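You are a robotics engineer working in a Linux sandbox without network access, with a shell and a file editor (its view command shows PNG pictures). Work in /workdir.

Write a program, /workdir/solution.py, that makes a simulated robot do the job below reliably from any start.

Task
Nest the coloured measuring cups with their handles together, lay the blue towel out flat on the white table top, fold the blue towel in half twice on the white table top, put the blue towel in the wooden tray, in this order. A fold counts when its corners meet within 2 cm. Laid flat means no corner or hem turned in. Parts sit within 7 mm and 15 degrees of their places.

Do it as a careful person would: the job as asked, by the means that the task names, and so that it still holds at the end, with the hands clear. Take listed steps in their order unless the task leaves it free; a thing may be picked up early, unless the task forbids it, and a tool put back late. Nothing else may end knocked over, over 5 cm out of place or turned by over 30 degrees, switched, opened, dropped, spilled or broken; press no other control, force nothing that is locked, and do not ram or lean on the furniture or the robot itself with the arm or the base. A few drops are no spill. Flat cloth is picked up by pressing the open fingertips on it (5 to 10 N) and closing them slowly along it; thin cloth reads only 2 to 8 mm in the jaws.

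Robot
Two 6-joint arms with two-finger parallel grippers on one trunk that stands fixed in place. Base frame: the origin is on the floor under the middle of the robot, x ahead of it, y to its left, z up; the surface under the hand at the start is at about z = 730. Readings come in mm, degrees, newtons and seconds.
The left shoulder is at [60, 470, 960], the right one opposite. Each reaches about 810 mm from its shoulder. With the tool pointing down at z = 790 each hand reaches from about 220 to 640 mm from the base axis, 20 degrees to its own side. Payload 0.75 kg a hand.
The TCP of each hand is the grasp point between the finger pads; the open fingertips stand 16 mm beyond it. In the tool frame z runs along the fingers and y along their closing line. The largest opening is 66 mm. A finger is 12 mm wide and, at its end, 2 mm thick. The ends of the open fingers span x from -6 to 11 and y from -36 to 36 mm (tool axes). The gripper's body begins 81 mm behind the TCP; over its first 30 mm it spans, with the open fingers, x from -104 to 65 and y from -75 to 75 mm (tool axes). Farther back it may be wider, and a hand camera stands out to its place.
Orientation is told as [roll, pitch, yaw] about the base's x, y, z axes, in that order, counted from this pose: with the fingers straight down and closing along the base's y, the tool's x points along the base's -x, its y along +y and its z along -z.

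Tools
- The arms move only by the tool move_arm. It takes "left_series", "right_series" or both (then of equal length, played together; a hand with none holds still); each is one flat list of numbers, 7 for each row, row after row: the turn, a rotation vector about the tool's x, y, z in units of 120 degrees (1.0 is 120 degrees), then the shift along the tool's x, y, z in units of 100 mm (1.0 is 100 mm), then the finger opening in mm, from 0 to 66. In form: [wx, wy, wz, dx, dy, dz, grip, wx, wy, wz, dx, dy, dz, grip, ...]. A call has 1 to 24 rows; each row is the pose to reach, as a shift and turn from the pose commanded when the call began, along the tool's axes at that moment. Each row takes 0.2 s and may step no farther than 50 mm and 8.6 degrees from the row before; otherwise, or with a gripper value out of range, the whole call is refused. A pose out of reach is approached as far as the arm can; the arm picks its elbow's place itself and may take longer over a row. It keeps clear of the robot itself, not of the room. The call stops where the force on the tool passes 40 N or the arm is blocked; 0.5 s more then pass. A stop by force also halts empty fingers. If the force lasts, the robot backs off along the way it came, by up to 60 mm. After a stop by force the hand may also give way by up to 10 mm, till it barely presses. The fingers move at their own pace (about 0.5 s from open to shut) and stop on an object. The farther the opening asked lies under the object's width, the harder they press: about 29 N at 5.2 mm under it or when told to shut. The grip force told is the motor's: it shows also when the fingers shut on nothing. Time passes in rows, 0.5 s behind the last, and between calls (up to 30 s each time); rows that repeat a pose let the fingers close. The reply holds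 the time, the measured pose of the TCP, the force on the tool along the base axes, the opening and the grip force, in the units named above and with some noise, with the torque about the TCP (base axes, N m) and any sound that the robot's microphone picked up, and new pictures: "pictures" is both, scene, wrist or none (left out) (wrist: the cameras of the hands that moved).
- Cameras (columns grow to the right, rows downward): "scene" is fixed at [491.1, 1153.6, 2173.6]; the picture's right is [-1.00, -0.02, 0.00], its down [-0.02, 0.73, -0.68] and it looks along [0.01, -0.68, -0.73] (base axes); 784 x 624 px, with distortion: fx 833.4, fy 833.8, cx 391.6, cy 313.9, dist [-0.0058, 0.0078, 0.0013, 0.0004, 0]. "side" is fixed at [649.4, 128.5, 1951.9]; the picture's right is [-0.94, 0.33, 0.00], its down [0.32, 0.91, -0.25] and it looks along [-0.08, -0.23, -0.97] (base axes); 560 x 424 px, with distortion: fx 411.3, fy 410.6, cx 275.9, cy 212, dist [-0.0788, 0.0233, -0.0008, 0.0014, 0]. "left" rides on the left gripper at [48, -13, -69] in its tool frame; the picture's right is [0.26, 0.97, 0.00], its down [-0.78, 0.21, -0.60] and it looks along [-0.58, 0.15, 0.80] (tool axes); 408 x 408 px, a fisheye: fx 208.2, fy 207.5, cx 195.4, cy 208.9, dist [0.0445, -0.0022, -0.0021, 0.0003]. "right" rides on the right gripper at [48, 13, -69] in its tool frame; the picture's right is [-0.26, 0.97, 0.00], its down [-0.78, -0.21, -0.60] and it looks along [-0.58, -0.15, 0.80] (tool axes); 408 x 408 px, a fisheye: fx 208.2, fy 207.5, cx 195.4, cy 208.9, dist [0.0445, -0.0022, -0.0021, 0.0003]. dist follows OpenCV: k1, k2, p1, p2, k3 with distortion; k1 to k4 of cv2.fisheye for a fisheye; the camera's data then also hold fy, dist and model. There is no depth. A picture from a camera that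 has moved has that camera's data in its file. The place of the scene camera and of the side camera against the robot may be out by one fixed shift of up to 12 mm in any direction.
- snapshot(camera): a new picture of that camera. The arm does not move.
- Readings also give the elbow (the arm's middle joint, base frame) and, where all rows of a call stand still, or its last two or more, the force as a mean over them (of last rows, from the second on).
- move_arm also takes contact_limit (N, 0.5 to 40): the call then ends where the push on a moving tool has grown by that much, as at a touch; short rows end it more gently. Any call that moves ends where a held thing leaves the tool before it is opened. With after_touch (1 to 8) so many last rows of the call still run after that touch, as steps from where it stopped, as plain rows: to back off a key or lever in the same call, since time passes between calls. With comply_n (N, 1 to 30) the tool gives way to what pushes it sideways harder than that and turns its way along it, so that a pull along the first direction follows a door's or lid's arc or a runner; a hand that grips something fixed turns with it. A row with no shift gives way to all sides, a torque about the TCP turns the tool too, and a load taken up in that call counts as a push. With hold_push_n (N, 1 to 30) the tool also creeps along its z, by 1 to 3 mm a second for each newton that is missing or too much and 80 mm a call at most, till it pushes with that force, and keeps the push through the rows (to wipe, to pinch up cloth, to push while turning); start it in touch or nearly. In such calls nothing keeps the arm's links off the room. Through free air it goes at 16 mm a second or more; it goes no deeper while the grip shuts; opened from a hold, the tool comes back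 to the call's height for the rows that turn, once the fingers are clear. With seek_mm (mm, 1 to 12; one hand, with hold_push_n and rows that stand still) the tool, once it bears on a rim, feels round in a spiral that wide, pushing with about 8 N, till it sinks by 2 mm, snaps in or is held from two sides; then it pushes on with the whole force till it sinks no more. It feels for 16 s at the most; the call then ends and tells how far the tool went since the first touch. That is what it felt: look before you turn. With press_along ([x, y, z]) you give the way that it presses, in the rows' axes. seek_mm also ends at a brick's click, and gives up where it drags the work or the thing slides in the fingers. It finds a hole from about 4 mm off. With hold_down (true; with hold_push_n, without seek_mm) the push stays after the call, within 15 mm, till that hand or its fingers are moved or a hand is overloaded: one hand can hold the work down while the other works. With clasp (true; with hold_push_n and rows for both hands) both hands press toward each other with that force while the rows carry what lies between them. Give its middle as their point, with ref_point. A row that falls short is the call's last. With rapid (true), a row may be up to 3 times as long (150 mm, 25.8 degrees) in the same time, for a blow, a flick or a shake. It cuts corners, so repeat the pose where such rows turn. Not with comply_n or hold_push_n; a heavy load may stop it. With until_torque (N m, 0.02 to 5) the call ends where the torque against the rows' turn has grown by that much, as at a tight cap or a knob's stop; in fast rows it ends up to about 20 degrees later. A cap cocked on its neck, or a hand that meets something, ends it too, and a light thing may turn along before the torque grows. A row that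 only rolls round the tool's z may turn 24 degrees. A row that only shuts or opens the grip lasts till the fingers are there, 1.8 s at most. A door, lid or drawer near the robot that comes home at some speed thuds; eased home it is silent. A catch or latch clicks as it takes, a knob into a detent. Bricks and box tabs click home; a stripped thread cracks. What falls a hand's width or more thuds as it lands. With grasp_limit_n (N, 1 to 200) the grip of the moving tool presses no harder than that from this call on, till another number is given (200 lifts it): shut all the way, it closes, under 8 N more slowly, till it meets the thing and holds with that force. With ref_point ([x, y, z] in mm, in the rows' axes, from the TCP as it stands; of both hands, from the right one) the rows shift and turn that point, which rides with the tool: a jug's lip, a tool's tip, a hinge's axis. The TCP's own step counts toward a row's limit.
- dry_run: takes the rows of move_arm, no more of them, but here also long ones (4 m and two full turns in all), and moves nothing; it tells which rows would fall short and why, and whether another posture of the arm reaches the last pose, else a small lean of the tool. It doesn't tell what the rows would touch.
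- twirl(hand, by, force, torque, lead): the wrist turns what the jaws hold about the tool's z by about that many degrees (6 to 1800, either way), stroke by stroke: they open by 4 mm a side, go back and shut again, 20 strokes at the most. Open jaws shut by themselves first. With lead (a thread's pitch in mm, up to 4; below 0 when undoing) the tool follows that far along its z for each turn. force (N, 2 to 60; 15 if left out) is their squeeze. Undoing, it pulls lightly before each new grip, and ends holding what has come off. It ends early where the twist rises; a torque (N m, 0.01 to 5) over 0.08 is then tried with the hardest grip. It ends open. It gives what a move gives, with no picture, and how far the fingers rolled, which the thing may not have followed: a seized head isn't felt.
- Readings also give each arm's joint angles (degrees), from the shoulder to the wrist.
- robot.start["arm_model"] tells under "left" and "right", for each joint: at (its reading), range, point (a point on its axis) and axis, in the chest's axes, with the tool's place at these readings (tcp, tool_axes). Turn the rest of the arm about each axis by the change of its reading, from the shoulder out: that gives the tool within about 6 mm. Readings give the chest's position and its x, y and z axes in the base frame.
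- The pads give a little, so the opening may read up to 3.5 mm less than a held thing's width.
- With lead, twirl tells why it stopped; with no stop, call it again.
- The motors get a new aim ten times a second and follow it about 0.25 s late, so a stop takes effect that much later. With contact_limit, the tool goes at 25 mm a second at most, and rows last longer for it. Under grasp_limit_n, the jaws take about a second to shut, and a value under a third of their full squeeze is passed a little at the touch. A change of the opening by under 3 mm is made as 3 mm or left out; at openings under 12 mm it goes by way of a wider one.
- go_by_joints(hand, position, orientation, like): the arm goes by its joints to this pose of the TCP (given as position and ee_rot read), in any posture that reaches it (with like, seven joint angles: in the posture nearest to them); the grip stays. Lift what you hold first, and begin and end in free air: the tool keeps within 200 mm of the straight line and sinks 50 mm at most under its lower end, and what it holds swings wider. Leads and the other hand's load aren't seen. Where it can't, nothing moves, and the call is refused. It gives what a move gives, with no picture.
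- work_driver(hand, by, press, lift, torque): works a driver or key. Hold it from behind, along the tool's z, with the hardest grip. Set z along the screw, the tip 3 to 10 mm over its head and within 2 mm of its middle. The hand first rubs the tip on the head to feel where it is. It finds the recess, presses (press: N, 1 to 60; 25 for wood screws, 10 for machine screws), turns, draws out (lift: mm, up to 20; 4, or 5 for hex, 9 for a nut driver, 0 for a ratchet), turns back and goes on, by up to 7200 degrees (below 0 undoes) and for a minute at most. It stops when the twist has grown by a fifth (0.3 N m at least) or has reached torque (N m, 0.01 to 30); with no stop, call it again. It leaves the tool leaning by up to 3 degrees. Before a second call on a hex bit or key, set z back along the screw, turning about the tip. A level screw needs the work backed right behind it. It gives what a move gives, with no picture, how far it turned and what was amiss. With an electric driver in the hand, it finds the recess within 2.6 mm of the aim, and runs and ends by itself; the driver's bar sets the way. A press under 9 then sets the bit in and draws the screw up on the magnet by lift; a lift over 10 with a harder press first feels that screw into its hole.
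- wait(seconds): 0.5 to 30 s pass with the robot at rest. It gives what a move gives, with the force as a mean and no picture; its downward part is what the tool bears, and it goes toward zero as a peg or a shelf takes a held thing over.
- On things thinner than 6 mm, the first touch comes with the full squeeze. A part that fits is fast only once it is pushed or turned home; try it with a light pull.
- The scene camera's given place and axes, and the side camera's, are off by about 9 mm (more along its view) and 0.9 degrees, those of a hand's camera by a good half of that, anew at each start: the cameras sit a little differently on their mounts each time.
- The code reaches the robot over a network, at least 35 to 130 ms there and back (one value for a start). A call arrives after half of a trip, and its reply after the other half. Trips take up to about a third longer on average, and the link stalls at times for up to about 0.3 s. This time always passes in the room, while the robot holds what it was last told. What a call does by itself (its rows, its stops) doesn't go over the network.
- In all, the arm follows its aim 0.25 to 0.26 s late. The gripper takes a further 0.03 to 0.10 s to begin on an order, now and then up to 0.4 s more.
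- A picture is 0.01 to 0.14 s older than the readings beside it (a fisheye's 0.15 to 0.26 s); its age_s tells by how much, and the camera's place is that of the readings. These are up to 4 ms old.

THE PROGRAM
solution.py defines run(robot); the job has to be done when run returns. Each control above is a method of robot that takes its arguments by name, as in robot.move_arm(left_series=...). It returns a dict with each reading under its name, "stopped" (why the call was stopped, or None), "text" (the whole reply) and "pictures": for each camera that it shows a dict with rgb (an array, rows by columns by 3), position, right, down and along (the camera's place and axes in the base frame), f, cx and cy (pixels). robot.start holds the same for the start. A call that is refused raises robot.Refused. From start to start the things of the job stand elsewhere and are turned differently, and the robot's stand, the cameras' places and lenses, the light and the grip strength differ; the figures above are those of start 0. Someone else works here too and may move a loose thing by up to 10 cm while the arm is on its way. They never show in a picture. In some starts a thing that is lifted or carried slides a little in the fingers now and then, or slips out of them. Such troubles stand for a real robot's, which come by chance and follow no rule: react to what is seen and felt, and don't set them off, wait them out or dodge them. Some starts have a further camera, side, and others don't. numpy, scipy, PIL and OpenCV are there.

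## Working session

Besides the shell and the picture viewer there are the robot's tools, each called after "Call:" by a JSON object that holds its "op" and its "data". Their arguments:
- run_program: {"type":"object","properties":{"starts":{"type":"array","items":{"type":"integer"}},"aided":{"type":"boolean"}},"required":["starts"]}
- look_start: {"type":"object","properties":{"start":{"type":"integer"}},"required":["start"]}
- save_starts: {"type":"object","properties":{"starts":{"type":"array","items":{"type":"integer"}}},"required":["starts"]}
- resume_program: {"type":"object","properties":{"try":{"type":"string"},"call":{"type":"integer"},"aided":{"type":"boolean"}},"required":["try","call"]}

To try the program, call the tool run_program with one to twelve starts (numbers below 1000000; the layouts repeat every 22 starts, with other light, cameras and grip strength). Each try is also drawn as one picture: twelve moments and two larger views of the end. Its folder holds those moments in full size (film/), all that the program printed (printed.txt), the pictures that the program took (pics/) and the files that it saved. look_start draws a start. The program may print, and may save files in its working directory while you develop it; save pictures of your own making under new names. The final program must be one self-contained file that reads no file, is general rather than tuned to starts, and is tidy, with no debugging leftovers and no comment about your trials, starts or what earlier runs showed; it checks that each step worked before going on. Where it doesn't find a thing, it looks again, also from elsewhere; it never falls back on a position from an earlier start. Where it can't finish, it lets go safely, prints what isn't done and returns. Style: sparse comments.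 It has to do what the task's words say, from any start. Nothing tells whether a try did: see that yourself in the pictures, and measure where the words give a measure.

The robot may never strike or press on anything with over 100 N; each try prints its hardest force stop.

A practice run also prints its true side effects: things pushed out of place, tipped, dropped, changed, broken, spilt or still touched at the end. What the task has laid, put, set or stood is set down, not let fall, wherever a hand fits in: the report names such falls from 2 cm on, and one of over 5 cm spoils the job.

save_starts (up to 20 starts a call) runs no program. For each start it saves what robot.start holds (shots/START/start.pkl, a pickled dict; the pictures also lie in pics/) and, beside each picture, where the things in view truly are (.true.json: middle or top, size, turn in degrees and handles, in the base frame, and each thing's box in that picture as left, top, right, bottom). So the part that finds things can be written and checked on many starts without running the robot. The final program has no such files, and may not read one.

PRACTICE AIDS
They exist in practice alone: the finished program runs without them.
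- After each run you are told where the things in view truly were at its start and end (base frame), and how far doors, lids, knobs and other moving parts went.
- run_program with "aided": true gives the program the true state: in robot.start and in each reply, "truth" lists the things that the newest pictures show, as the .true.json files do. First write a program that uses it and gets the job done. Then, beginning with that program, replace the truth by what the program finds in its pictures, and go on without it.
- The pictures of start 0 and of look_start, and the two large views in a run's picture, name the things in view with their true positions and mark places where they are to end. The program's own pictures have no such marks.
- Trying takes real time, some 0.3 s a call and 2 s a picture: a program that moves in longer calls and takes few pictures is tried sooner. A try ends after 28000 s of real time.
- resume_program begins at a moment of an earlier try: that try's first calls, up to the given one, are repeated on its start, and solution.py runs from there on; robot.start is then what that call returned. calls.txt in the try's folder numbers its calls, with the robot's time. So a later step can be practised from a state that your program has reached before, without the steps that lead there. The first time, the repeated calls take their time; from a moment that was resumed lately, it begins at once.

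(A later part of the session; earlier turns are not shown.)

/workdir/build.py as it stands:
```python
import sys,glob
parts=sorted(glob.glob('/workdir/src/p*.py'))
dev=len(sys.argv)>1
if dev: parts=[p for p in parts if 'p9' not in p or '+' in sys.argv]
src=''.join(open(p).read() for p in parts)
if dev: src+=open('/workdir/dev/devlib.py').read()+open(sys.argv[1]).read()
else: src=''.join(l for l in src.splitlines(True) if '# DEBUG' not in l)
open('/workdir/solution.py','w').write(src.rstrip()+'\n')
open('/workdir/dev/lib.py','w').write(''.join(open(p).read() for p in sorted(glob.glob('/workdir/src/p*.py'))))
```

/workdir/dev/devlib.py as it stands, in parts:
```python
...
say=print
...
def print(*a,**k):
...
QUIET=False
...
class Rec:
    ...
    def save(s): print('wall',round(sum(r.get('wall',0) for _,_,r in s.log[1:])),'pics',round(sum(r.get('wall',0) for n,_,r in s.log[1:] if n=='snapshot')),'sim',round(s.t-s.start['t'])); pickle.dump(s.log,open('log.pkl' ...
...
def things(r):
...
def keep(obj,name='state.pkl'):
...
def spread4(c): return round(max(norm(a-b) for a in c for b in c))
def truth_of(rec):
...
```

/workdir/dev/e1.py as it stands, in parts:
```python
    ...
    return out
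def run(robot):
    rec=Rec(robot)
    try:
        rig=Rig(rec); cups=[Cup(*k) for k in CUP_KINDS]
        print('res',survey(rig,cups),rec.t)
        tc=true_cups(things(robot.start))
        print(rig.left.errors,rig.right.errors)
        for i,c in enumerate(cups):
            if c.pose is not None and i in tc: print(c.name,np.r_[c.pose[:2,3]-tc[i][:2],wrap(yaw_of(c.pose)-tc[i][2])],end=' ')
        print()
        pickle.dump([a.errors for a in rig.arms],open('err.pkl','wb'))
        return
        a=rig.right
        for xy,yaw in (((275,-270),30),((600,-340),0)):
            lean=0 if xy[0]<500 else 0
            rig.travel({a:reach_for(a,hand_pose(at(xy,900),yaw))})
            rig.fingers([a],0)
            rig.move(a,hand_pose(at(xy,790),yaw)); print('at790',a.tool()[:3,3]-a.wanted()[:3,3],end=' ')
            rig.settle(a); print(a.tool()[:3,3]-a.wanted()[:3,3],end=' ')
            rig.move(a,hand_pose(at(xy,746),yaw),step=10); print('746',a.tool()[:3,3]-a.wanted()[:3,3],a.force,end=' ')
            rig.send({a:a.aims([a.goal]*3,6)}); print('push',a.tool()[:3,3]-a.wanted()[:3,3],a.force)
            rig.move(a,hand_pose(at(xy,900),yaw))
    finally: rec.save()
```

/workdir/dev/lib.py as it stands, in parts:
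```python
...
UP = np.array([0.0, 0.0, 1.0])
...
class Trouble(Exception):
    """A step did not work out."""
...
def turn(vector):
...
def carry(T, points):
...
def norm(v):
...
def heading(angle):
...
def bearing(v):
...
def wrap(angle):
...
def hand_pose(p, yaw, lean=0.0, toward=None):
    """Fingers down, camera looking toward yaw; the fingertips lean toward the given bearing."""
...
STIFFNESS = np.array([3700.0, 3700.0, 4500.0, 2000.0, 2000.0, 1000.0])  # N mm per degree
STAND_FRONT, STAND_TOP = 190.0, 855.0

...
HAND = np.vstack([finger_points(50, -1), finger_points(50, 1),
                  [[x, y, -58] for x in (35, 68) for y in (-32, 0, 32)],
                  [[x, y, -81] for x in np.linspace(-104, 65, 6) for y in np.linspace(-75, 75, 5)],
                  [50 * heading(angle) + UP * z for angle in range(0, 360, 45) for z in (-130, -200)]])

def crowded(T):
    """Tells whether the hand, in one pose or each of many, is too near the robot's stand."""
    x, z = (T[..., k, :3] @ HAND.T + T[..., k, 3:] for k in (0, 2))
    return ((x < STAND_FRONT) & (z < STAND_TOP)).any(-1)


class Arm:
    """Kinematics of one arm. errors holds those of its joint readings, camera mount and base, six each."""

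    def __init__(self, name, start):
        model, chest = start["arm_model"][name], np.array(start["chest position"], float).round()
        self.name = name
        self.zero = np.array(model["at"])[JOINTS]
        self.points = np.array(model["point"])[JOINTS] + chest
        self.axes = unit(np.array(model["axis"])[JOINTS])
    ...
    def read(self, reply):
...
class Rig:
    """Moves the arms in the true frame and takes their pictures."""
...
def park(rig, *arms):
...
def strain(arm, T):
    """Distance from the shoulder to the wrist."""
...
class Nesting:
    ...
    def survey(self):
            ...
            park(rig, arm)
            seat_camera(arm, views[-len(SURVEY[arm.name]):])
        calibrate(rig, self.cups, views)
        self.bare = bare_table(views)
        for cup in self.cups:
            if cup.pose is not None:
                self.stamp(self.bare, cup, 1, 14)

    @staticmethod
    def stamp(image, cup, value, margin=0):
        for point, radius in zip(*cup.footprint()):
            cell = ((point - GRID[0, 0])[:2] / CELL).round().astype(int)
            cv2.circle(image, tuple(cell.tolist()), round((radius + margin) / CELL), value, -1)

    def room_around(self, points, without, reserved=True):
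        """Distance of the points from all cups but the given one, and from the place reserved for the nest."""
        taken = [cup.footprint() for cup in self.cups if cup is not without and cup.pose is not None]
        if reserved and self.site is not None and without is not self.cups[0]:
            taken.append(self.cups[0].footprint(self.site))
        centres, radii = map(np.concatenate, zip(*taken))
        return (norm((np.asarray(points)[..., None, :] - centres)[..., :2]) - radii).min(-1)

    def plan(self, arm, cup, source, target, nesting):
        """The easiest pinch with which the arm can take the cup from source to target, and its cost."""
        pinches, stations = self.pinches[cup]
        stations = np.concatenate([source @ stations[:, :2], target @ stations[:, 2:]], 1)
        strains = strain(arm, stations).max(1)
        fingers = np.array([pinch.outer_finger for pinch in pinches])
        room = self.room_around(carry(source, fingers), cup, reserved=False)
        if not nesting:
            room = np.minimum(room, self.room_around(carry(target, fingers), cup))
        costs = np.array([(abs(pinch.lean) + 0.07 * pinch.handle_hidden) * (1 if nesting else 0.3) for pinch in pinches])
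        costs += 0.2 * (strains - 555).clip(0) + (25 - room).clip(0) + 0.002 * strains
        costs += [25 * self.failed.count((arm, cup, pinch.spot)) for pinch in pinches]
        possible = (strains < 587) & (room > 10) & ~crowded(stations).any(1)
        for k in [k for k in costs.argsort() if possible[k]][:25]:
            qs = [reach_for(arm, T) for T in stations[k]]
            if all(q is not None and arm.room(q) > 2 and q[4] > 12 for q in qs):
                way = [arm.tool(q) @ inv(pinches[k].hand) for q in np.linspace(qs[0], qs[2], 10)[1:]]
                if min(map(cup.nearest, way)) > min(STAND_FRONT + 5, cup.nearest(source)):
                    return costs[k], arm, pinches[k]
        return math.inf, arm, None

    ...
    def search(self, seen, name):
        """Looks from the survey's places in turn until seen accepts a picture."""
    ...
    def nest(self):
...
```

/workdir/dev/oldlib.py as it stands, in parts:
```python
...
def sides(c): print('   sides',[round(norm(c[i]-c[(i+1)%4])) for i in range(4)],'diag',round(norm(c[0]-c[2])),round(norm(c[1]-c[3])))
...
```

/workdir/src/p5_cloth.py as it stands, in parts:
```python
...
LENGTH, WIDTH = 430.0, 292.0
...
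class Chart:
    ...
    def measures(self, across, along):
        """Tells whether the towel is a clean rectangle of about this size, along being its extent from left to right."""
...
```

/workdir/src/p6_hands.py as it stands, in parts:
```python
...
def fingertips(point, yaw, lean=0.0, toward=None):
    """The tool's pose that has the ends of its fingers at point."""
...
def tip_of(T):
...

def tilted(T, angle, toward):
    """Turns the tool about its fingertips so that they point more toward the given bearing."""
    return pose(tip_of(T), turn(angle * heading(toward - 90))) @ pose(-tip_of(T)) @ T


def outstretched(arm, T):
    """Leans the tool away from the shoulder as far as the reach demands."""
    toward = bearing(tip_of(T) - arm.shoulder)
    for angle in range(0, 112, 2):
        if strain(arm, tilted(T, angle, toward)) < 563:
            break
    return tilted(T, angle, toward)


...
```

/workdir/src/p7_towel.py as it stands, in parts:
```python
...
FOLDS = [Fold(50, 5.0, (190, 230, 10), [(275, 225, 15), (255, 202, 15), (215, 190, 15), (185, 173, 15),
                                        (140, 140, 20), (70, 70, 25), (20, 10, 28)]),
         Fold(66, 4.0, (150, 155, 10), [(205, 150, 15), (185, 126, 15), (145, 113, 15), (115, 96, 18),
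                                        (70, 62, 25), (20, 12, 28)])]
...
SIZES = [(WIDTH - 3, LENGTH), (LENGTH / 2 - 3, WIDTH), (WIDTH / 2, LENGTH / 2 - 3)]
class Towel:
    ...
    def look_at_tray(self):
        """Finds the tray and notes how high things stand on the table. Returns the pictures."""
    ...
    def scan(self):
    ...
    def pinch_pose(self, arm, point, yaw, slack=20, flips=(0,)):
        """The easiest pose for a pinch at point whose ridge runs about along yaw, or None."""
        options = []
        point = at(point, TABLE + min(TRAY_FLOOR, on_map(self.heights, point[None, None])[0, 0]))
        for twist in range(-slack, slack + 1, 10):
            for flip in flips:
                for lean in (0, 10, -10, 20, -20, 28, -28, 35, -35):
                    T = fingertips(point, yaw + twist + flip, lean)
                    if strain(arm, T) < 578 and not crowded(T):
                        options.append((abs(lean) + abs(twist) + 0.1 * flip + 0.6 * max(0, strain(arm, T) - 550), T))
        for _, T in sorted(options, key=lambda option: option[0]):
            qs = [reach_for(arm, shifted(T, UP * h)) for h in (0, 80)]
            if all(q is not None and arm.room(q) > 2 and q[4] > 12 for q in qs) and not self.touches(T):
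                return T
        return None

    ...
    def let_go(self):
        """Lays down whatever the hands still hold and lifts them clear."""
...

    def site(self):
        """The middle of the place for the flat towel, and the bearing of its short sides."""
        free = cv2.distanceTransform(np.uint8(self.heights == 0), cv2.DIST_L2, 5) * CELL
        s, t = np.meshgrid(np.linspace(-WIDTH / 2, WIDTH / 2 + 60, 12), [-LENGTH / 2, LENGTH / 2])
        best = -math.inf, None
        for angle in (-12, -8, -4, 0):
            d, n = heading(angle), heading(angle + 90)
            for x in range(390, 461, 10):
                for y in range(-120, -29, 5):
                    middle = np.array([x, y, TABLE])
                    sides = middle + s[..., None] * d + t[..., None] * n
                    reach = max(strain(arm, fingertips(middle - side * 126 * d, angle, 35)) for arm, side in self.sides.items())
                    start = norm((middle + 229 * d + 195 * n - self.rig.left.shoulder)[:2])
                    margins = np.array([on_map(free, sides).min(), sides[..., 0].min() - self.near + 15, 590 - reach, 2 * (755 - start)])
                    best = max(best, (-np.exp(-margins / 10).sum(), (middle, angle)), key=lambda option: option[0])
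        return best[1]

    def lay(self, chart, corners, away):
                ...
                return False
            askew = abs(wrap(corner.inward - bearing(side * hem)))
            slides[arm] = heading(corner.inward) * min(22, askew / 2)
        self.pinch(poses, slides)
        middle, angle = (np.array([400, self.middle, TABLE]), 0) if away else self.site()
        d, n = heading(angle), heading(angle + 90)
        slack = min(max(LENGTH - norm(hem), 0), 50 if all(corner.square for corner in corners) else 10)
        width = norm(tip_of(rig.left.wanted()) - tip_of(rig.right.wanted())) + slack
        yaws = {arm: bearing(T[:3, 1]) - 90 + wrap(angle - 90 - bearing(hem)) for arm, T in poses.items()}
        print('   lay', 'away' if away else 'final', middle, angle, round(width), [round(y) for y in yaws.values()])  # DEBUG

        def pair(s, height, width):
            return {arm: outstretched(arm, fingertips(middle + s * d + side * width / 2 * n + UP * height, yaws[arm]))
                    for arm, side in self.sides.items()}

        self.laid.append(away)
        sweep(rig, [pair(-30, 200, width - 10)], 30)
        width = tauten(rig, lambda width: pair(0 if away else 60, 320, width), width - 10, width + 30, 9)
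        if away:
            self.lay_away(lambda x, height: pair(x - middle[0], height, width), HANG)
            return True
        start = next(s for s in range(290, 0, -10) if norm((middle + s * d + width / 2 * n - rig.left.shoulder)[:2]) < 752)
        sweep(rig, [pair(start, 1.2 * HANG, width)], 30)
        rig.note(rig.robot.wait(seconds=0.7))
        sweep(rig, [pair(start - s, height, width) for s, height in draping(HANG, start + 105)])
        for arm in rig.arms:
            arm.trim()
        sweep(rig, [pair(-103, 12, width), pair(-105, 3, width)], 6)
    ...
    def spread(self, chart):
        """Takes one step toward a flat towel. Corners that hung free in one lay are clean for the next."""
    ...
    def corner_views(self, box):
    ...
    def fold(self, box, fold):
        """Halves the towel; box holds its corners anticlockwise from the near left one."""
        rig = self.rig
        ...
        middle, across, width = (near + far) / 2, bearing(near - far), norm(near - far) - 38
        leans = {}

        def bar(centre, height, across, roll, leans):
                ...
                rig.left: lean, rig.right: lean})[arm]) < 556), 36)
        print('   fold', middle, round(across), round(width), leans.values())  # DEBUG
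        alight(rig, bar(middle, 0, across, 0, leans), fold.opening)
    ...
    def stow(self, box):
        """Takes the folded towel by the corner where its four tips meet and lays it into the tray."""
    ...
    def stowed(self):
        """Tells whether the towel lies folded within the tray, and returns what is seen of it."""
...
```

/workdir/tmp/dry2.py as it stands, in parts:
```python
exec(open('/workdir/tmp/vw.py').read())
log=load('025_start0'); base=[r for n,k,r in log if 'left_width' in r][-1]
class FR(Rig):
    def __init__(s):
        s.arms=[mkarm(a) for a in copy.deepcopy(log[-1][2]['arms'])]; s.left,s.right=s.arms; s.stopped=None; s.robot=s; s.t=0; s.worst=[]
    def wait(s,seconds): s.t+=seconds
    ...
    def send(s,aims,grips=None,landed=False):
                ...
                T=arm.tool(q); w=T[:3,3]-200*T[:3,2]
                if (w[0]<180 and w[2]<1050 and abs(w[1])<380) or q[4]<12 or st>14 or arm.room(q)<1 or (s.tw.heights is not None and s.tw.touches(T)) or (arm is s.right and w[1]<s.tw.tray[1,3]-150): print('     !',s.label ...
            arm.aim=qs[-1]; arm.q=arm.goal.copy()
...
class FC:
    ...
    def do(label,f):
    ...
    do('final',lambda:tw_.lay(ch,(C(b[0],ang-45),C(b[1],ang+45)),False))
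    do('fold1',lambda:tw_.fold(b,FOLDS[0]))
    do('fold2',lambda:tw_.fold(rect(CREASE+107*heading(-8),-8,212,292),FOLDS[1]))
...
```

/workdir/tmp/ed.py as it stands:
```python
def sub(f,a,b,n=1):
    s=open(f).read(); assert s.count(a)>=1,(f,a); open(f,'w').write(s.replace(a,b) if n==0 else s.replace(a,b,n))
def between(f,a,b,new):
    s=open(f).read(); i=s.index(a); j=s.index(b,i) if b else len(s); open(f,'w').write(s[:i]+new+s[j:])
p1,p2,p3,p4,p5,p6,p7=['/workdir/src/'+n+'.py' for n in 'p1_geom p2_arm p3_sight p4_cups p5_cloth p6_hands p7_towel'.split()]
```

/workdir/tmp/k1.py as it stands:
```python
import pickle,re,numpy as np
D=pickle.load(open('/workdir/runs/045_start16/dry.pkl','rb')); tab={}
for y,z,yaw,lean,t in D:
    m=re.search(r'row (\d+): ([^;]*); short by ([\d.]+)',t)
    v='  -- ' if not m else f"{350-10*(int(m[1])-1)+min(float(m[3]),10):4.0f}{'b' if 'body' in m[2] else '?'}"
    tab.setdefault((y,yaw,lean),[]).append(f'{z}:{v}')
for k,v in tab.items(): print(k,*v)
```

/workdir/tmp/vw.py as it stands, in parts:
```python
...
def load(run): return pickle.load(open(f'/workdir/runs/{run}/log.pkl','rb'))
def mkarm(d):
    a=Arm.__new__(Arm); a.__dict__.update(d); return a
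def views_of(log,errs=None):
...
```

```bash
cd /workdir; python3 - <<'EOF'
s=open('tmp/dry2.py').read()
s=s.replace("s.left,s.right=s.arms;","s.left,s.right=s.arms; s.left.offset=np.zeros(3); s.right.offset=np.zeros(3);")
s=s.replace("(w[0]<180 and w[2]<1050 and abs(w[1])<380)","crowded(T) or (w[0]<180 and w[2]<1050 and abs(w[1])<380)")
s=s.replace("    do('fold1'","    do('views',lambda:tw_.corner_views(b))\n    do('fold1'")
open('tmp/dry2.py','w').write(s)
s=open('dev/devlib.py').read()
s=s.replace("def mkarmXX","")
s+='''
def truth_towel(rec):
    for n,k,r in rec.log[::-1][:12]:
        for o in things(r):
            if 'towel' in o['name']: return o
def flaw(o):
    """how far each own corner is from the best fitting true rectangle"""
    c=np.array(o['own_corners'])[:,:2]; best=None
    for m in (1,-1):
        A=np.array([[-215,-146*m],[215,-146*m],[215,146*m],[-215,146*m]],float); w=np.ones(4)
        for _ in range(12):
            a,b=A-w@A/w.sum(),c-w@c/w.sum(); th=math.atan2((w*(a[:,0]*b[:,1]-a[:,1]*b[:,0])).sum(),(w[:,None]*a*b).sum())
            e=norm(a@turn(UP*math.degrees(th))[:2,:2].T-b); w=1/(9+e**2)
        if best is None or e.sum()<best.sum(): best=e
    order=sorted(range(4),key=lambda k:(c[k,0]>c[:,0].mean(),-c[k,1]))
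    return best[order].round().astype(int)
'''
open('dev/devlib.py','w').write(s)
s=open('tmp/vw.py').read()
s=s.replace("a.__dict__.update(d); return a","a.offset=np.zeros(3); a.__dict__.update(d); return a")
open('tmp/vw.py','w').write(s)
open('dev/e1.py','w').write('''
def run(robot):
    global QUIET; QUIET=True
    rec=Rec(robot); rec.limit=1100; out=[]
    def mark(s): out.append(s); print('##',s,len(rec.log)-1,round(rec.t),truth_of(rec))
    try:
        rig=Rig(rec); rec.rig=rig; N=Nesting(rig); N.survey(); keep(N,'survey.pkl')
        N.nest(); park(rig,*rig.arms); keep(N); mark(f'N{round(rec.t)}/{len(N.failed)}')
        T=Towel(rig,N.cups); T.look_at_tray(); rounds=0
        for _ in range(14):
            try:
                chart=T.scan(); o=truth_towel(rec); share=chart.area/LENGTH/WIDTH
                tag='' if not T.laid else 'A' if T.laid[-1] else 'F'
                mark(f"{tag}{share:.2f}"+(f"{flaw(o)}" if share>0.8 else ''))
                if share>0.88 and chart.whole:
                    chart.measures(*SIZES[0]); T.corner_views(chart.box); rounds+=1
                    if rounds>=3 and flaw(o).max()<12: break
                    T.laid=T.laid[-1:]
                T.spread(chart)
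            except Trouble as e: mark('!'+str(e)[-22:]); T.let_go()
        else: raise Trouble('not flat')
        for k in (0,1):
            T.fold(chart.box,FOLDS[k]); chart=T.scan(); ok=chart.measures(*SIZES[k+1]); c=np.array(truth_towel(rec)['own_corners'])
            mark(f"fold{k+1} {ok} "+(str((round(norm(c[0]-c[1])),round(norm(c[2]-c[3])))) if k==0 else str(spread4(c))))
            if not chart.whole or abs(chart.area/np.prod(SIZES[k+1])-1)>0.2: raise Trouble('bad fold')
        T.stow(chart.box); ok=T.stowed()[0]; mark(f"stow {ok} {spread4(np.array(truth_towel(rec)['own_corners']))}")
    except (Trouble,Timeout) as e: mark('FAILED '+str(e))
    finally: rec.save(); say(' | '.join(out))
''')
EOF
python3 build.py dev/e1.py; python3 tmp/dry2.py | grep -v -E "pinched|shut|scooped|trailed|span|start|fold \[|lay " | cut -c1-170
```

```text
== 255 300 (555, -499, -3) mid -106.0 site [440. -80. 730.] -4
   double None 64
   away1 True 32
   away2 True 32
   away3 True 34
     ! final left tip [ 705.   96. 1057.] wrist [ 527.  198. 1121.] q [ 29.  40.  55.   3.   9. -16.] step 9 touch False
     ! final left tip [ 703.   97. 1029.] wrist [ 529.  197. 1104.] q [ 29.  41.  56.   3.  10. -16.] step 7 touch False
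   final True 35
   views [] 10
   fold1 None 29
   fold2 None 27
     ! stow right tip [ 476. -550.  747.] wrist [ 411. -609.  943.] q [-23.  31. 113.  48.  31. -14.] step 9 touch True
     ! stow right tip [ 482. -552.  744.] wrist [ 415. -610.  939.] q [-23.  32. 112.  49.  30. -15.] step 13 touch True
     ! stow right tip [ 465. -562.  764.] wrist [ 441. -580.  976.] q [-18.  29. 109.  14.  37.  20.] step 4 touch True
   stow None 38
== 205 350 (493, -441, 8) mid -49.0 site [390. -45. 730.] 0
   double None 64
   away1 True 32
   away2 True 32
   away3 True 33
     ! final left tip [287. 146. 744.] wrist [288. 146. 959.] q [ 54.  30. 110.   2.  37.  13.] step 1 touch False
     ! final right tip [ 287. -236.  744.] wrist [ 288. -236.  958.] q [ 44.  23. 126.   4.  30.  -3.] step 1 touch False
     ! final left tip [284. 147. 733.] wrist [286. 146. 948.] q [ 54.  32. 111.   2.  36.  13.] step 2 touch False
     ! final right tip [ 284. -237.  734.] wrist [ 286. -236.  948.] q [ 45.  24. 126.   4.  28.  -3.] step 2 touch False
     ! final left tip [270. 161. 753.] wrist [268. 164. 967.] q [ 55.  26. 117.   2.  34.  14.] step 4 touch False
     ! final right tip [ 270. -252.  749.] wrist [ 268. -254.  963.] q [ 45.  19. 132.   4.  27.  -3.] step 5 touch False
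   final True 36
   views [] 12
     ! fold1 left tip [262. -47. 790.] wrist [191. -45. 992.] q [ 75.  47.  70. -20.  58.  89.] step 3 touch False
     ! fold1 left tip [262. -47. 769.] wrist [191. -45. 971.] q [ 75.  49.  70. -21.  56.  91.] step 0 touch False
     ! fold1 left tip [262. -47. 752.] wrist [191. -45. 954.] q [ 75.  51.  70. -21.  54.  91.] step 1 touch False
     ! fold1 left tip [264. -53. 746.] wrist [191. -48. 948.] q [ 75.  52.  69. -21.  53.  92.] step 0 touch False
     ! fold1 left tip [263. -51. 737.] wrist [191. -47. 939.] q [ 75.  53.  69. -21.  53.  92.] step 0 touch False
     ! fold1 left tip [264. -54. 768.] wrist [191. -45. 969.] q [ 75.  49.  70. -21.  54.  91.] step 12 touch False
   fold1 None 29
   fold2 None 27
     ! stow right tip [ 425. -506.  747.] wrist [ 373. -576.  943.] q [-20.  26. 124.  53.  30. -29.] step 9 touch True
     ! stow right tip [ 431. -508.  743.] wrist [ 377. -577.  939.] q [-20.  28. 123.  55.  29. -30.] step 14 touch True
     ! stow right tip [ 416. -521.  760.] wrist [ 397. -543.  972.] q [-14.  23. 121.  16.  32.  11.] step 4 touch True
   stow None 37
== 205 350 (370, -454, 5) mid -54.0 site [390. -55. 730.] 0
   double None 64
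   away1 True 32
   away2 True 32
   away3 True 32
     ! final left tip [287. 136. 744.] wrist [288. 136. 959.] q [ 55.  31. 108.   2.  38.  14.] step 1 touch False
     ! final right tip [ 287. -246.  744.] wrist [ 288. -246.  958.] q [ 43.  22. 128.   4.  29.  -4.] step 1 touch False
     ! final left tip [284. 138. 733.] wrist [285. 136. 948.] q [ 55.  33. 109.   2.  37.  14.] step 2 touch False
     ! final right tip [ 284. -247.  734.] wrist [ 286. -246.  948.] q [ 43.  23. 128.   4.  27.  -4.] step 2 touch False
     ! final left tip [270. 151. 754.] wrist [268. 154. 968.] q [ 56.  27. 115.   2.  35.  15.] step 4 touch False
     ! final right tip [ 270. -262.  749.] wrist [ 268. -264.  963.] q [ 43.  18. 133.   4.  26.  -4.] step 5 touch False
   final True 36
   views [] 12
     ! fold1 left tip [262. -57. 790.] wrist [191. -55. 992.] q [ 75.  49.  66. -20.  60.  89.] step 3 touch False
     ! fold1 left tip [262. -57. 769.] wrist [191. -55. 971.] q [ 75.  51.  66. -20.  58.  90.] step 0 touch False
     ! fold1 left tip [262. -57. 752.] wrist [191. -55. 954.] q [ 75.  52.  66. -21.  56.  91.] step 1 touch False
     ! fold1 left tip [264. -63. 746.] wrist [191. -58. 948.] q [ 75.  54.  65. -21.  55.  91.] step 0 touch False
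     ! fold1 left tip [263. -60. 737.] wrist [191. -57. 939.] q [ 75.  55.  65. -21.  55.  91.] step 0 touch False
     ! fold1 left tip [264. -64. 769.] wrist [191. -55. 970.] q [ 75.  51.  66. -20.  56.  91.] step 12 touch False
   fold1 None 29
   fold2 None 27
     ! stow right tip [ 449. -392.  750.] wrist [ 499. -324.  947.] q [  17.   41.   91.  -10.   67. -117.] step 4 touch True
     ! stow right tip [ 450. -391.  743.] wrist [ 499. -324.  940.] q [  17.   42.   91.  -10.   66. -117.] step 6 touch True
     ! stow right tip [ 462. -377.  765.] wrist [ 471. -357.  978.] q [  14.   32.  102.   -1.   50. -125.] step 3 touch True
   stow None 38
== 255 250 (458, -545, 1) mid -140.0 site [ 430. -105.  730.] -4
   double None 64
     ! away1 left tip [507.  85. 731.] wrist [518. 123. 942.] q [ 36.  62.  50.  13.  64. 108.] step 0 touch True
   away1 TROUBLE the left hand cannot reach [ 234.   58. 1072.]
   away2 True 32
   away3 False 0
     ! final left tip [ 695.   71. 1057.] wrist [ 519.  181. 1114.] q [ 31.  41.  55.   3.   6. -14.] step 9 touch False
     ! final left tip [ 693.   72. 1029.] wrist [ 521.  180. 1097.] q [ 31.  42.  56.   3.   8. -14.] step 7 touch False
   final True 36
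   views [] 11
     ! fold1 left tip [ 303. -100.  822.] wrist [178. -89. 996.] q [ 77.  55.  51. -36.  65.  91.] step 3 touch False
     ! fold1 left tip [302. -98. 792.] wrist [178. -88. 967.] q [ 77.  58.  53. -37.  62.  93.] step 3 touch False
     ! fold1 left tip [ 303. -103.  776.] wrist [179. -89. 950.] q [ 77.  60.  51. -37.  60.  94.] step 1 touch False
     ! fold1 left tip [ 303. -103.  759.] wrist [179. -90. 933.] q [ 77.  62.  51. -38.  59.  95.] step 0 touch False
     ! fold1 left tip [ 303. -103.  748.] wrist [179. -90. 922.] q [ 77.  63.  51. -38.  59.  96.] step 0 touch False
     ! fold1 left tip [ 302. -101.  739.] wrist [178. -89. 913.] q [ 77.  64.  51. -38.  58.  96.] step 0 touch False
     ! fold1 left tip [ 304. -107.  774.] wrist [174. -78. 942.] q [ 78.  58.  58. -42.  54. 102.] step 12 touch False
   fold1 None 29
   fold2 None 27
     ! stow right tip [ 382. -601.  747.] wrist [ 322. -664.  943.] q [-38.  26. 125.  50.  33. -36.] step 8 touch True
     ! stow right tip [ 388. -605.  743.] wrist [ 325. -667.  939.] q [-38.  27. 124.  51.  33. -37.] step 12 touch True
     ! stow right tip [ 371. -616.  759.] wrist [ 350. -634.  972.] q [-31.  22. 124.  17.  32.  -0.] step 4 touch True
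   stow None 38
== 205 300 (369, -524, -6) mid -115.0 site [420. -85. 730.] -8
   double None 64
   away1 True 32
   away2 True 32
   away3 True 34
     ! final left tip [ 696.   72. 1057.] wrist [ 520.  181. 1113.] q [ 31.  41.  55.   3.   7. -18.] step 9 touch False
     ! final left tip [ 695.   73. 1029.] wrist [ 522.  180. 1097.] q [ 31.  42.  56.   3.   8. -18.] step 7 touch False
     ! final right tip [ 286. -262.  739.] wrist [ 285. -264.  954.] q [ 41.  21. 131.   5.  26.   1.] step 1 touch False
     ! final right tip [ 272. -273.  748.] wrist [ 270. -275.  963.] q [ 41.  18. 135.   4.  26.   2.] step 5 touch False
   final True 36
   views [] 12
   fold1 None 29
   fold2 None 27
     ! stow right tip [ 458. -478.  750.] wrist [ 521. -421.  947.] q [   5.   41.   91.  -10.   67. -118.] step 4 touch True
     ! stow right tip [ 459. -478.  743.] wrist [ 521. -421.  940.] q [   5.   42.   91.  -11.   66. -118.] step 6 touch True
     ! stow right tip [ 474. -467.  765.] wrist [ 486. -449.  978.] q [   1.   32.  101.   -2.   50. -126.] step 3 touch True
   stow None 39
== 205 350 (431, -449, 11) mid -45.0 site [390. -50. 730.] 0
   double None 64
   away1 True 32
   away2 True 32
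   away3 True 33
     ! final left tip [287. 141. 744.] wrist [288. 141. 959.] q [ 54.  31. 109.   2.  38.  13.] step 1 touch False
     ! final right tip [ 287. -241.  744.] wrist [ 288. -241.  958.] q [ 44.  22. 127.   4.  30.  -4.] step 1 touch False
     ! final left tip [284. 143. 733.] wrist [285. 141. 948.] q [ 55.  32. 110.   2.  36.  14.] step 2 touch False
     ! final right tip [ 284. -242.  734.] wrist [ 286. -241.  948.] q [ 44.  24. 127.   4.  28.  -4.] step 2 touch False
     ! final left tip [270. 156. 753.] wrist [268. 159. 968.] q [ 55.  26. 116.   2.  35.  14.] step 4 touch False
     ! final right tip [ 270. -257.  749.] wrist [ 268. -259.  963.] q [ 44.  18. 133.   4.  27.  -4.] step 5 touch False
   final True 36
   views [] 12
     ! fold1 left tip [262. -52. 790.] wrist [191. -50. 992.] q [ 75.  48.  68. -20.  59.  89.] step 3 touch False
     ! fold1 left tip [262. -52. 769.] wrist [191. -50. 971.] q [ 75.  50.  68. -20.  57.  90.] step 0 touch False
     ! fold1 left tip [262. -52. 752.] wrist [191. -50. 954.] q [ 75.  52.  68. -21.  55.  91.] step 1 touch False
     ! fold1 left tip [264. -58. 746.] wrist [191. -53. 948.] q [ 75.  53.  67. -21.  54.  92.] step 0 touch False
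     ! fold1 left tip [263. -56. 737.] wrist [191. -52. 939.] q [ 75.  54.  67. -21.  54.  92.] step 0 touch False
     ! fold1 left tip [264. -59. 768.] wrist [191. -50. 970.] q [ 75.  50.  68. -21.  55.  91.] step 12 touch False
   fold1 None 29
   fold2 None 27
     ! stow right tip [ 366. -517.  747.] wrist [ 318. -590.  943.] q [-26.  22. 134.  57.  30. -43.] step 10 touch True
     ! stow right tip [ 373. -521.  742.] wrist [ 322. -592.  938.] q [-26.  23. 133.  58.  29. -44.] step 13 touch True
     ! stow right tip [ 357. -533.  757.] wrist [ 340. -556.  969.] q [-19.  18. 133.  19.  27.  -0.] step 5 touch True
   stow None 37
```

```bash
cd /workdir; cat dev/k1.py; cat runs/045_start16/printed.txt | cut -c1-200 | head -40
```

```text
def run(robot):
    rec=Rec(robot); rig=Rig(rec); rec.rig=rig; out=[]
    for arm in rig.arms: rig.jump(arm, reach_for(arm, hand_pose(*PARK[arm.name])))
    arm=rig.left; O=inv(arm.forward(arm.aim)); first=True
    for y in (0,250):
      for z in (745,775,810,850,900,960):
        for yaw,lean in [(a,0) for a in (-135,-90,-45,0,45,90)]+[(0,25),(0,40),(-60,30),(0,-25),(45,25)]:
            if y==250 and (lean or z in(775,850,960)): continue
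            xs=np.linspace(350,120,24); rows=[]
            for x in xs:
                T=O@hand_pose((x,y,z),yaw,lean); rows+=[*turn_of(T[:3,:3])/120,*T[:3,3]/100,66]
            try: t=robot.dry_run(left_series=[float(v) for v in rows])['text']
            except robot.Refused as e: t='REF '+str(e)
            if first: print(t[:900]); first=False
            out.append((y,z,yaw,lean,t))
    pickle.dump(out,open('dry.pkl','wb'))
left hand would fall short: row 12, 13, 14, 15, 16, 17, 18, 19, 20, 21, 22, 23, 24 (row 12: the arm would meet the robot's body; short by 4.0 mm and 0.0 degrees; no clear posture reaches the last pose
```

```bash
cd /workdir; cat > tmp/a.py <<'EOF'
exec(open('/workdir/tmp/vw.py').read())
out=pickle.load(open('runs/045_start16/dry.pkl','rb'))
xs=np.linspace(350,120,24)
print(len(HAND)); groups={'fing':HAND[:96],'cam':HAND[96:102],'body':HAND[102:132],'ring':HAND[132:]}
for y,z,yaw,lean,t in out:
    m=re.search(r'row (\d+): ([^;]*); short by ([\d.]+)',t)
    if not m or y or z>850: continue
    x=xs[int(m[1])-1]+float(m[3]); T=hand_pose((x,y,z),yaw,lean)
    s=''
    for g,P in groups.items():
        Q=carry(T,P); Q=Q[Q[:,2]<855]; s+=f' {g} {Q[:,0].min():.0f}' if len(Q) else ''
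    print(z,yaw,lean,round(x),m[2][-12:],s)
EOF
python3 tmp/a.py
```

```text
148
745 -135 0 244 robot's body  fing 180 cam 246 body 117
745 -90 0 255 robot's body  fing 186 cam 223 body 180
745 -45 0 242 robot's body  fing 178 cam 171 body 143
745 0 0 243 robot's body  fing 221 cam 175 body 178
745 45 0 242 robot's body  fing 178 cam 171 body 143
745 90 0 254 robot's body  fing 185 cam 222 body 179
745 0 25 272 robot's body  fing 226 cam 186 body 179 ring 172
745 0 40 302 robot's body  fing 245 cam 213 body 200 ring 180
745 -60 30 275 robot's body  fing 190 cam 203 body 162 ring 197
745 0 -25 359 he shoulder)  fing 343 cam 322 body 334 ring 446
745 45 25 271 robot's body  fing 190 cam 187 body 152 ring 184
775 -135 0 240 robot's body  fing 176 cam 242
775 -90 0 238 robot's body  fing 169 cam 206
775 -45 0 240 robot's body  fing 176 cam 169
775 0 0 206 robot's body  fing 184 cam 138
775 45 0 240 robot's body  fing 176 cam 169
775 90 0 237 robot's body  fing 168 cam 205
775 0 25 272 robot's body  fing 226 cam 186 body 179
775 0 40 282 robot's body  fing 225 cam 193 body 180 ring 160
775 -60 30 269 robot's body  fing 184 cam 197 body 156
775 0 -25 191 robot's body  fing 175 cam 184 body 228
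775 45 25 262 robot's body  fing 181 cam 178 body 143
810 -135 0 226 robot's body  fing 173
810 -90 0 231 robot's body  fing 173
810 -45 0 226 robot's body  fing 172
810 0 0 195 robot's body  fing 176
810 45 0 226 robot's body  fing 172
810 90 0 231 robot's body  fing 173
810 0 25 212 robot's body  fing 170 cam 126
810 0 40 282 robot's body  fing 225 cam 193 body 180
810 -60 30 250 robot's body  fing 165 cam 178 body 137
810 0 -25 194 robot's body  fing 178 body 292
810 45 25 240 robot's body  fing 164 cam 156
850 -135 0 206 robot's body  fing 175
850 -90 0 214 robot's body  fing 179
850 -45 0 211 robot's body  fing 177
850 0 0 187 robot's body  fing 174
850 45 0 210 robot's body  fing 176
850 90 0 214 robot's body  fing 179
850 0 25 181 robot's body  fing 166
850 0 40 176 robot's body  fing 156 cam 87
850 -60 30 211 robot's body  fing 164
850 0 -25 182 robot's body  fing 166
850 45 25 205 robot's body  fing 167
```

```bash
cd /workdir; python3 - <<'EOF'
exec(open('/workdir/tmp/ed.py').read())
sub(p2,"[[x, y, -81] for x in np.linspace(-104, 65, 6) for y in np.linspace(-75, 75, 5)],","[[x, side * y, -81] for x, y in ((-104, 10), (-60, 45), (0, 75), (35, 55), (65, 10)) for side in (-1, 1)],")
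sub(p2,"190.0, 855.0","187.0, 855.0")
sub(p4,"STAND_FRONT + 5","STAND_FRONT + 8")
sub(p7,"[:2]) < 752)","[:2]) < 740)")
sub(p7,"2 * (755 - start)","2 * (745 - start)")
sub(p6,"    for angle in range(0, 112, 2):","    for angle in range(max(0, int(tip_of(T)[2] - arm.shoulder[2]) // 6), 112, 2):")
sub('tmp/dry2.py',"(w[0]<180 and w[2]<1050","(w[0]<165 and w[2]<1050")
EOF
python3 build.py dev/e1.py; python3 tmp/dry2.py | grep -E "==|!|TROUBLE|False [0-9]" | grep -v stow| cut -c1-140
```

```text
== 255 300 (555, -499, -3) mid -106.0 site [440. -80. 730.] -4
== 205 350 (493, -441, 8) mid -49.0 site [390. -45. 730.] 0
     ! fold1 left tip [262. -47. 790.] wrist [191. -45. 992.] q [ 75.  47.  70. -20.  58.  89.] step 3 touch False
     ! fold1 left tip [262. -47. 769.] wrist [191. -45. 971.] q [ 75.  49.  70. -21.  56.  91.] step 0 touch False
     ! fold1 left tip [262. -47. 752.] wrist [191. -45. 954.] q [ 75.  51.  70. -21.  54.  91.] step 1 touch False
     ! fold1 left tip [264. -53. 746.] wrist [191. -48. 948.] q [ 75.  52.  69. -21.  53.  92.] step 0 touch False
     ! fold1 left tip [263. -51. 737.] wrist [191. -47. 939.] q [ 75.  53.  69. -21.  53.  92.] step 0 touch False
     ! fold1 left tip [264. -54. 768.] wrist [191. -45. 969.] q [ 75.  49.  70. -21.  54.  91.] step 12 touch False
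== 205 350 (370, -454, 5) mid -54.0 site [390. -55. 730.] 0
     ! fold1 left tip [262. -57. 790.] wrist [191. -55. 992.] q [ 75.  49.  66. -20.  60.  89.] step 3 touch False
     ! fold1 left tip [262. -57. 769.] wrist [191. -55. 971.] q [ 75.  51.  66. -20.  58.  90.] step 0 touch False
     ! fold1 left tip [262. -57. 752.] wrist [191. -55. 954.] q [ 75.  52.  66. -21.  56.  91.] step 1 touch False
     ! fold1 left tip [264. -63. 746.] wrist [191. -58. 948.] q [ 75.  54.  65. -21.  55.  91.] step 0 touch False
     ! fold1 left tip [263. -60. 737.] wrist [191. -57. 939.] q [ 75.  55.  65. -21.  55.  91.] step 0 touch False
     ! fold1 left tip [264. -64. 769.] wrist [191. -55. 970.] q [ 75.  51.  66. -20.  56.  91.] step 12 touch False
== 255 250 (458, -545, 1) mid -140.0 site [ 430. -105.  730.] -4
     ! away1 left tip [507.  85. 731.] wrist [518. 123. 942.] q [ 36.  62.  50.  13.  64. 108.] step 0 touch True
   away1 TROUBLE the left hand cannot reach [ 233.   61. 1071.]
   away3 False 0
     ! final left tip [ 685.   72. 1057.] wrist [ 514.  180. 1128.] q [ 32.  40.  55.   3.  12. -14.] step 10 touch False
     ! final left tip [ 684.   72. 1031.] wrist [ 515.  179. 1108.] q [ 32.  40.  57.   3.  11. -14.] step 7 touch False
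     ! fold1 left tip [ 303. -103.  767.] wrist [179. -90. 941.] q [ 77.  61.  51. -37.  60.  95.] step 1 touch False
     ! fold1 left tip [ 303. -103.  759.] wrist [179. -90. 933.] q [ 77.  62.  51. -38.  59.  95.] step 0 touch False
     ! fold1 left tip [ 303. -103.  748.] wrist [179. -90. 922.] q [ 77.  63.  51. -38.  59.  96.] step 0 touch False
     ! fold1 left tip [ 302. -101.  739.] wrist [178. -89. 913.] q [ 77.  64.  51. -38.  58.  96.] step 0 touch False
== 205 300 (369, -524, -6) mid -115.0 site [410. -80. 730.] -8
     ! final left tip [ 687.   77. 1057.] wrist [ 514.  184. 1128.] q [ 31.  39.  56.   3.  12. -18.] step 9 touch False
== 205 350 (431, -449, 11) mid -45.0 site [390. -50. 730.] 0
     ! fold1 left tip [262. -52. 790.] wrist [191. -50. 992.] q [ 75.  48.  68. -20.  59.  89.] step 3 touch False
     ! fold1 left tip [262. -52. 769.] wrist [191. -50. 971.] q [ 75.  50.  68. -20.  57.  90.] step 0 touch False
     ! fold1 left tip [262. -52. 752.] wrist [191. -50. 954.] q [ 75.  52.  68. -21.  55.  91.] step 1 touch False
     ! fold1 left tip [264. -58. 746.] wrist [191. -53. 948.] q [ 75.  53.  67. -21.  54.  92.] step 0 touch False
     ! fold1 left tip [263. -56. 737.] wrist [191. -52. 939.] q [ 75.  54.  67. -21.  54.  92.] step 0 touch False
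     ! fold1 left tip [264. -59. 768.] wrist [191. -50. 970.] q [ 75.  50.  68. -21.  55.  91.] step 12 touch False
```

```bash
cd /workdir; python3 - <<'EOF'
exec(open('/workdir/tmp/ed.py').read())
between(p2,"def crowded","class Arm:",'''def clearance(T):
    """How far the hand, in one pose or each of many, stays from the robot's stand."""
    x, z = (T[..., k, :3] @ HAND.T + T[..., k, 3:] for k in (0, 2))
    return np.where(z < STAND_TOP, x - STAND_FRONT, 999).min(-1)


''')
sub(p4,"~crowded(stations).any(1)","(clearance(stations).min(1) > 0)")
sub(p7,"not crowded(T)","clearance(T) > 0",0)
sub('tmp/dry2.py',"crowded(T)","clearance(T)<0")
sub(p7,'''                    reach = max(strain(arm, fingertips(middle - side * 126 * d, angle, 35)) for arm, side in self.sides.items())
''','''                    ends = {arm: self.crease_pose(arm, middle - side * 126 * d, angle) for arm, side in self.sides.items()}
                    reach = max(strain(arm, T) for arm, T in ends.items())
''')
sub(p7,"590 - reach, 2 * (745 - start)])","""590 - reach,
                                        2 * (745 - start), 20 + 2 * clearance(ends[self.rig.left])])""")
sub(p7,'''    def site(self):''','''    @staticmethod
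    def crease_lean(arm, point, yaw):
        return next((lean for lean in range(20, 36, 2) if strain(arm, fingertips(point, yaw, lean)) < 556), 36)

    def crease_pose(self, arm, point, yaw):
        return fingertips(point, yaw, self.crease_lean(arm, point, yaw))

    def site(self):''')
between(p7,"        for arm in rig.arms:\n            leans[arm]","        print('   fold'",'')
sub(p7,"        leans = {}\n","""        leans = {arm: self.crease_lean(arm, middle + side * width / 2 * heading(across), across + 180)
                 for arm, side in self.sides.items()}
""")
sub(p7,"""        yaws = {arm: bearing(T[:3, 1]) - 90 + wrap(angle - 90 - bearing(hem)) for arm, T in poses.items()}
""","""        yaws = {arm: side * np.clip(side * (yaw_at(arm, poses[arm]) + wrap(angle - 90 - bearing(hem))), -170, 70)
                for arm, side in self.sides.items()}
""")
sub(p6,"def tilted(",'''def yaw_at(arm, T):
    """The hand's yaw, counted the way its wrist has turned to it."""
    azimuth = bearing(T[:3, 3] - arm.shoulder)
    return azimuth + wrap(bearing(T[:3, 1]) - 90 - azimuth)


def tilted(''')
EOF
python3 build.py dev/e1.py; time python3 tmp/dry2.py | grep -E "==|!|TROUBLE|False [0-9]" | grep -v stow| cut -c1-140
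```

```text
== 255 300 (555, -499, -3) mid -106.0 site [440. -75. 730.] -4
== 205 350 (493, -441, 8) mid -49.0 site [420. -55. 730.] 0
== 205 350 (370, -454, 5) mid -54.0 site [420. -55. 730.] 0
== 255 250 (458, -545, 1) mid -140.0 site [ 440. -100.  730.] -4
     ! away1 left tip [507.  85. 731.] wrist [518. 123. 942.] q [ 36.  62.  50.  13.  64. 108.] step 0 touch True
   away3 False 0
     ! final left tip [ 685.   77. 1057.] wrist [ 513.  185. 1128.] q [ 31.  39.  57.   3.  11. -14.] step 9 touch False
== 205 300 (369, -524, -6) mid -115.0 site [430. -75. 730.] -4
== 205 350 (431, -449, 11) mid -45.0 site [420. -55. 730.] 0
real	0m19.730s
user	0m19.442s
sys	0m0.481s
```

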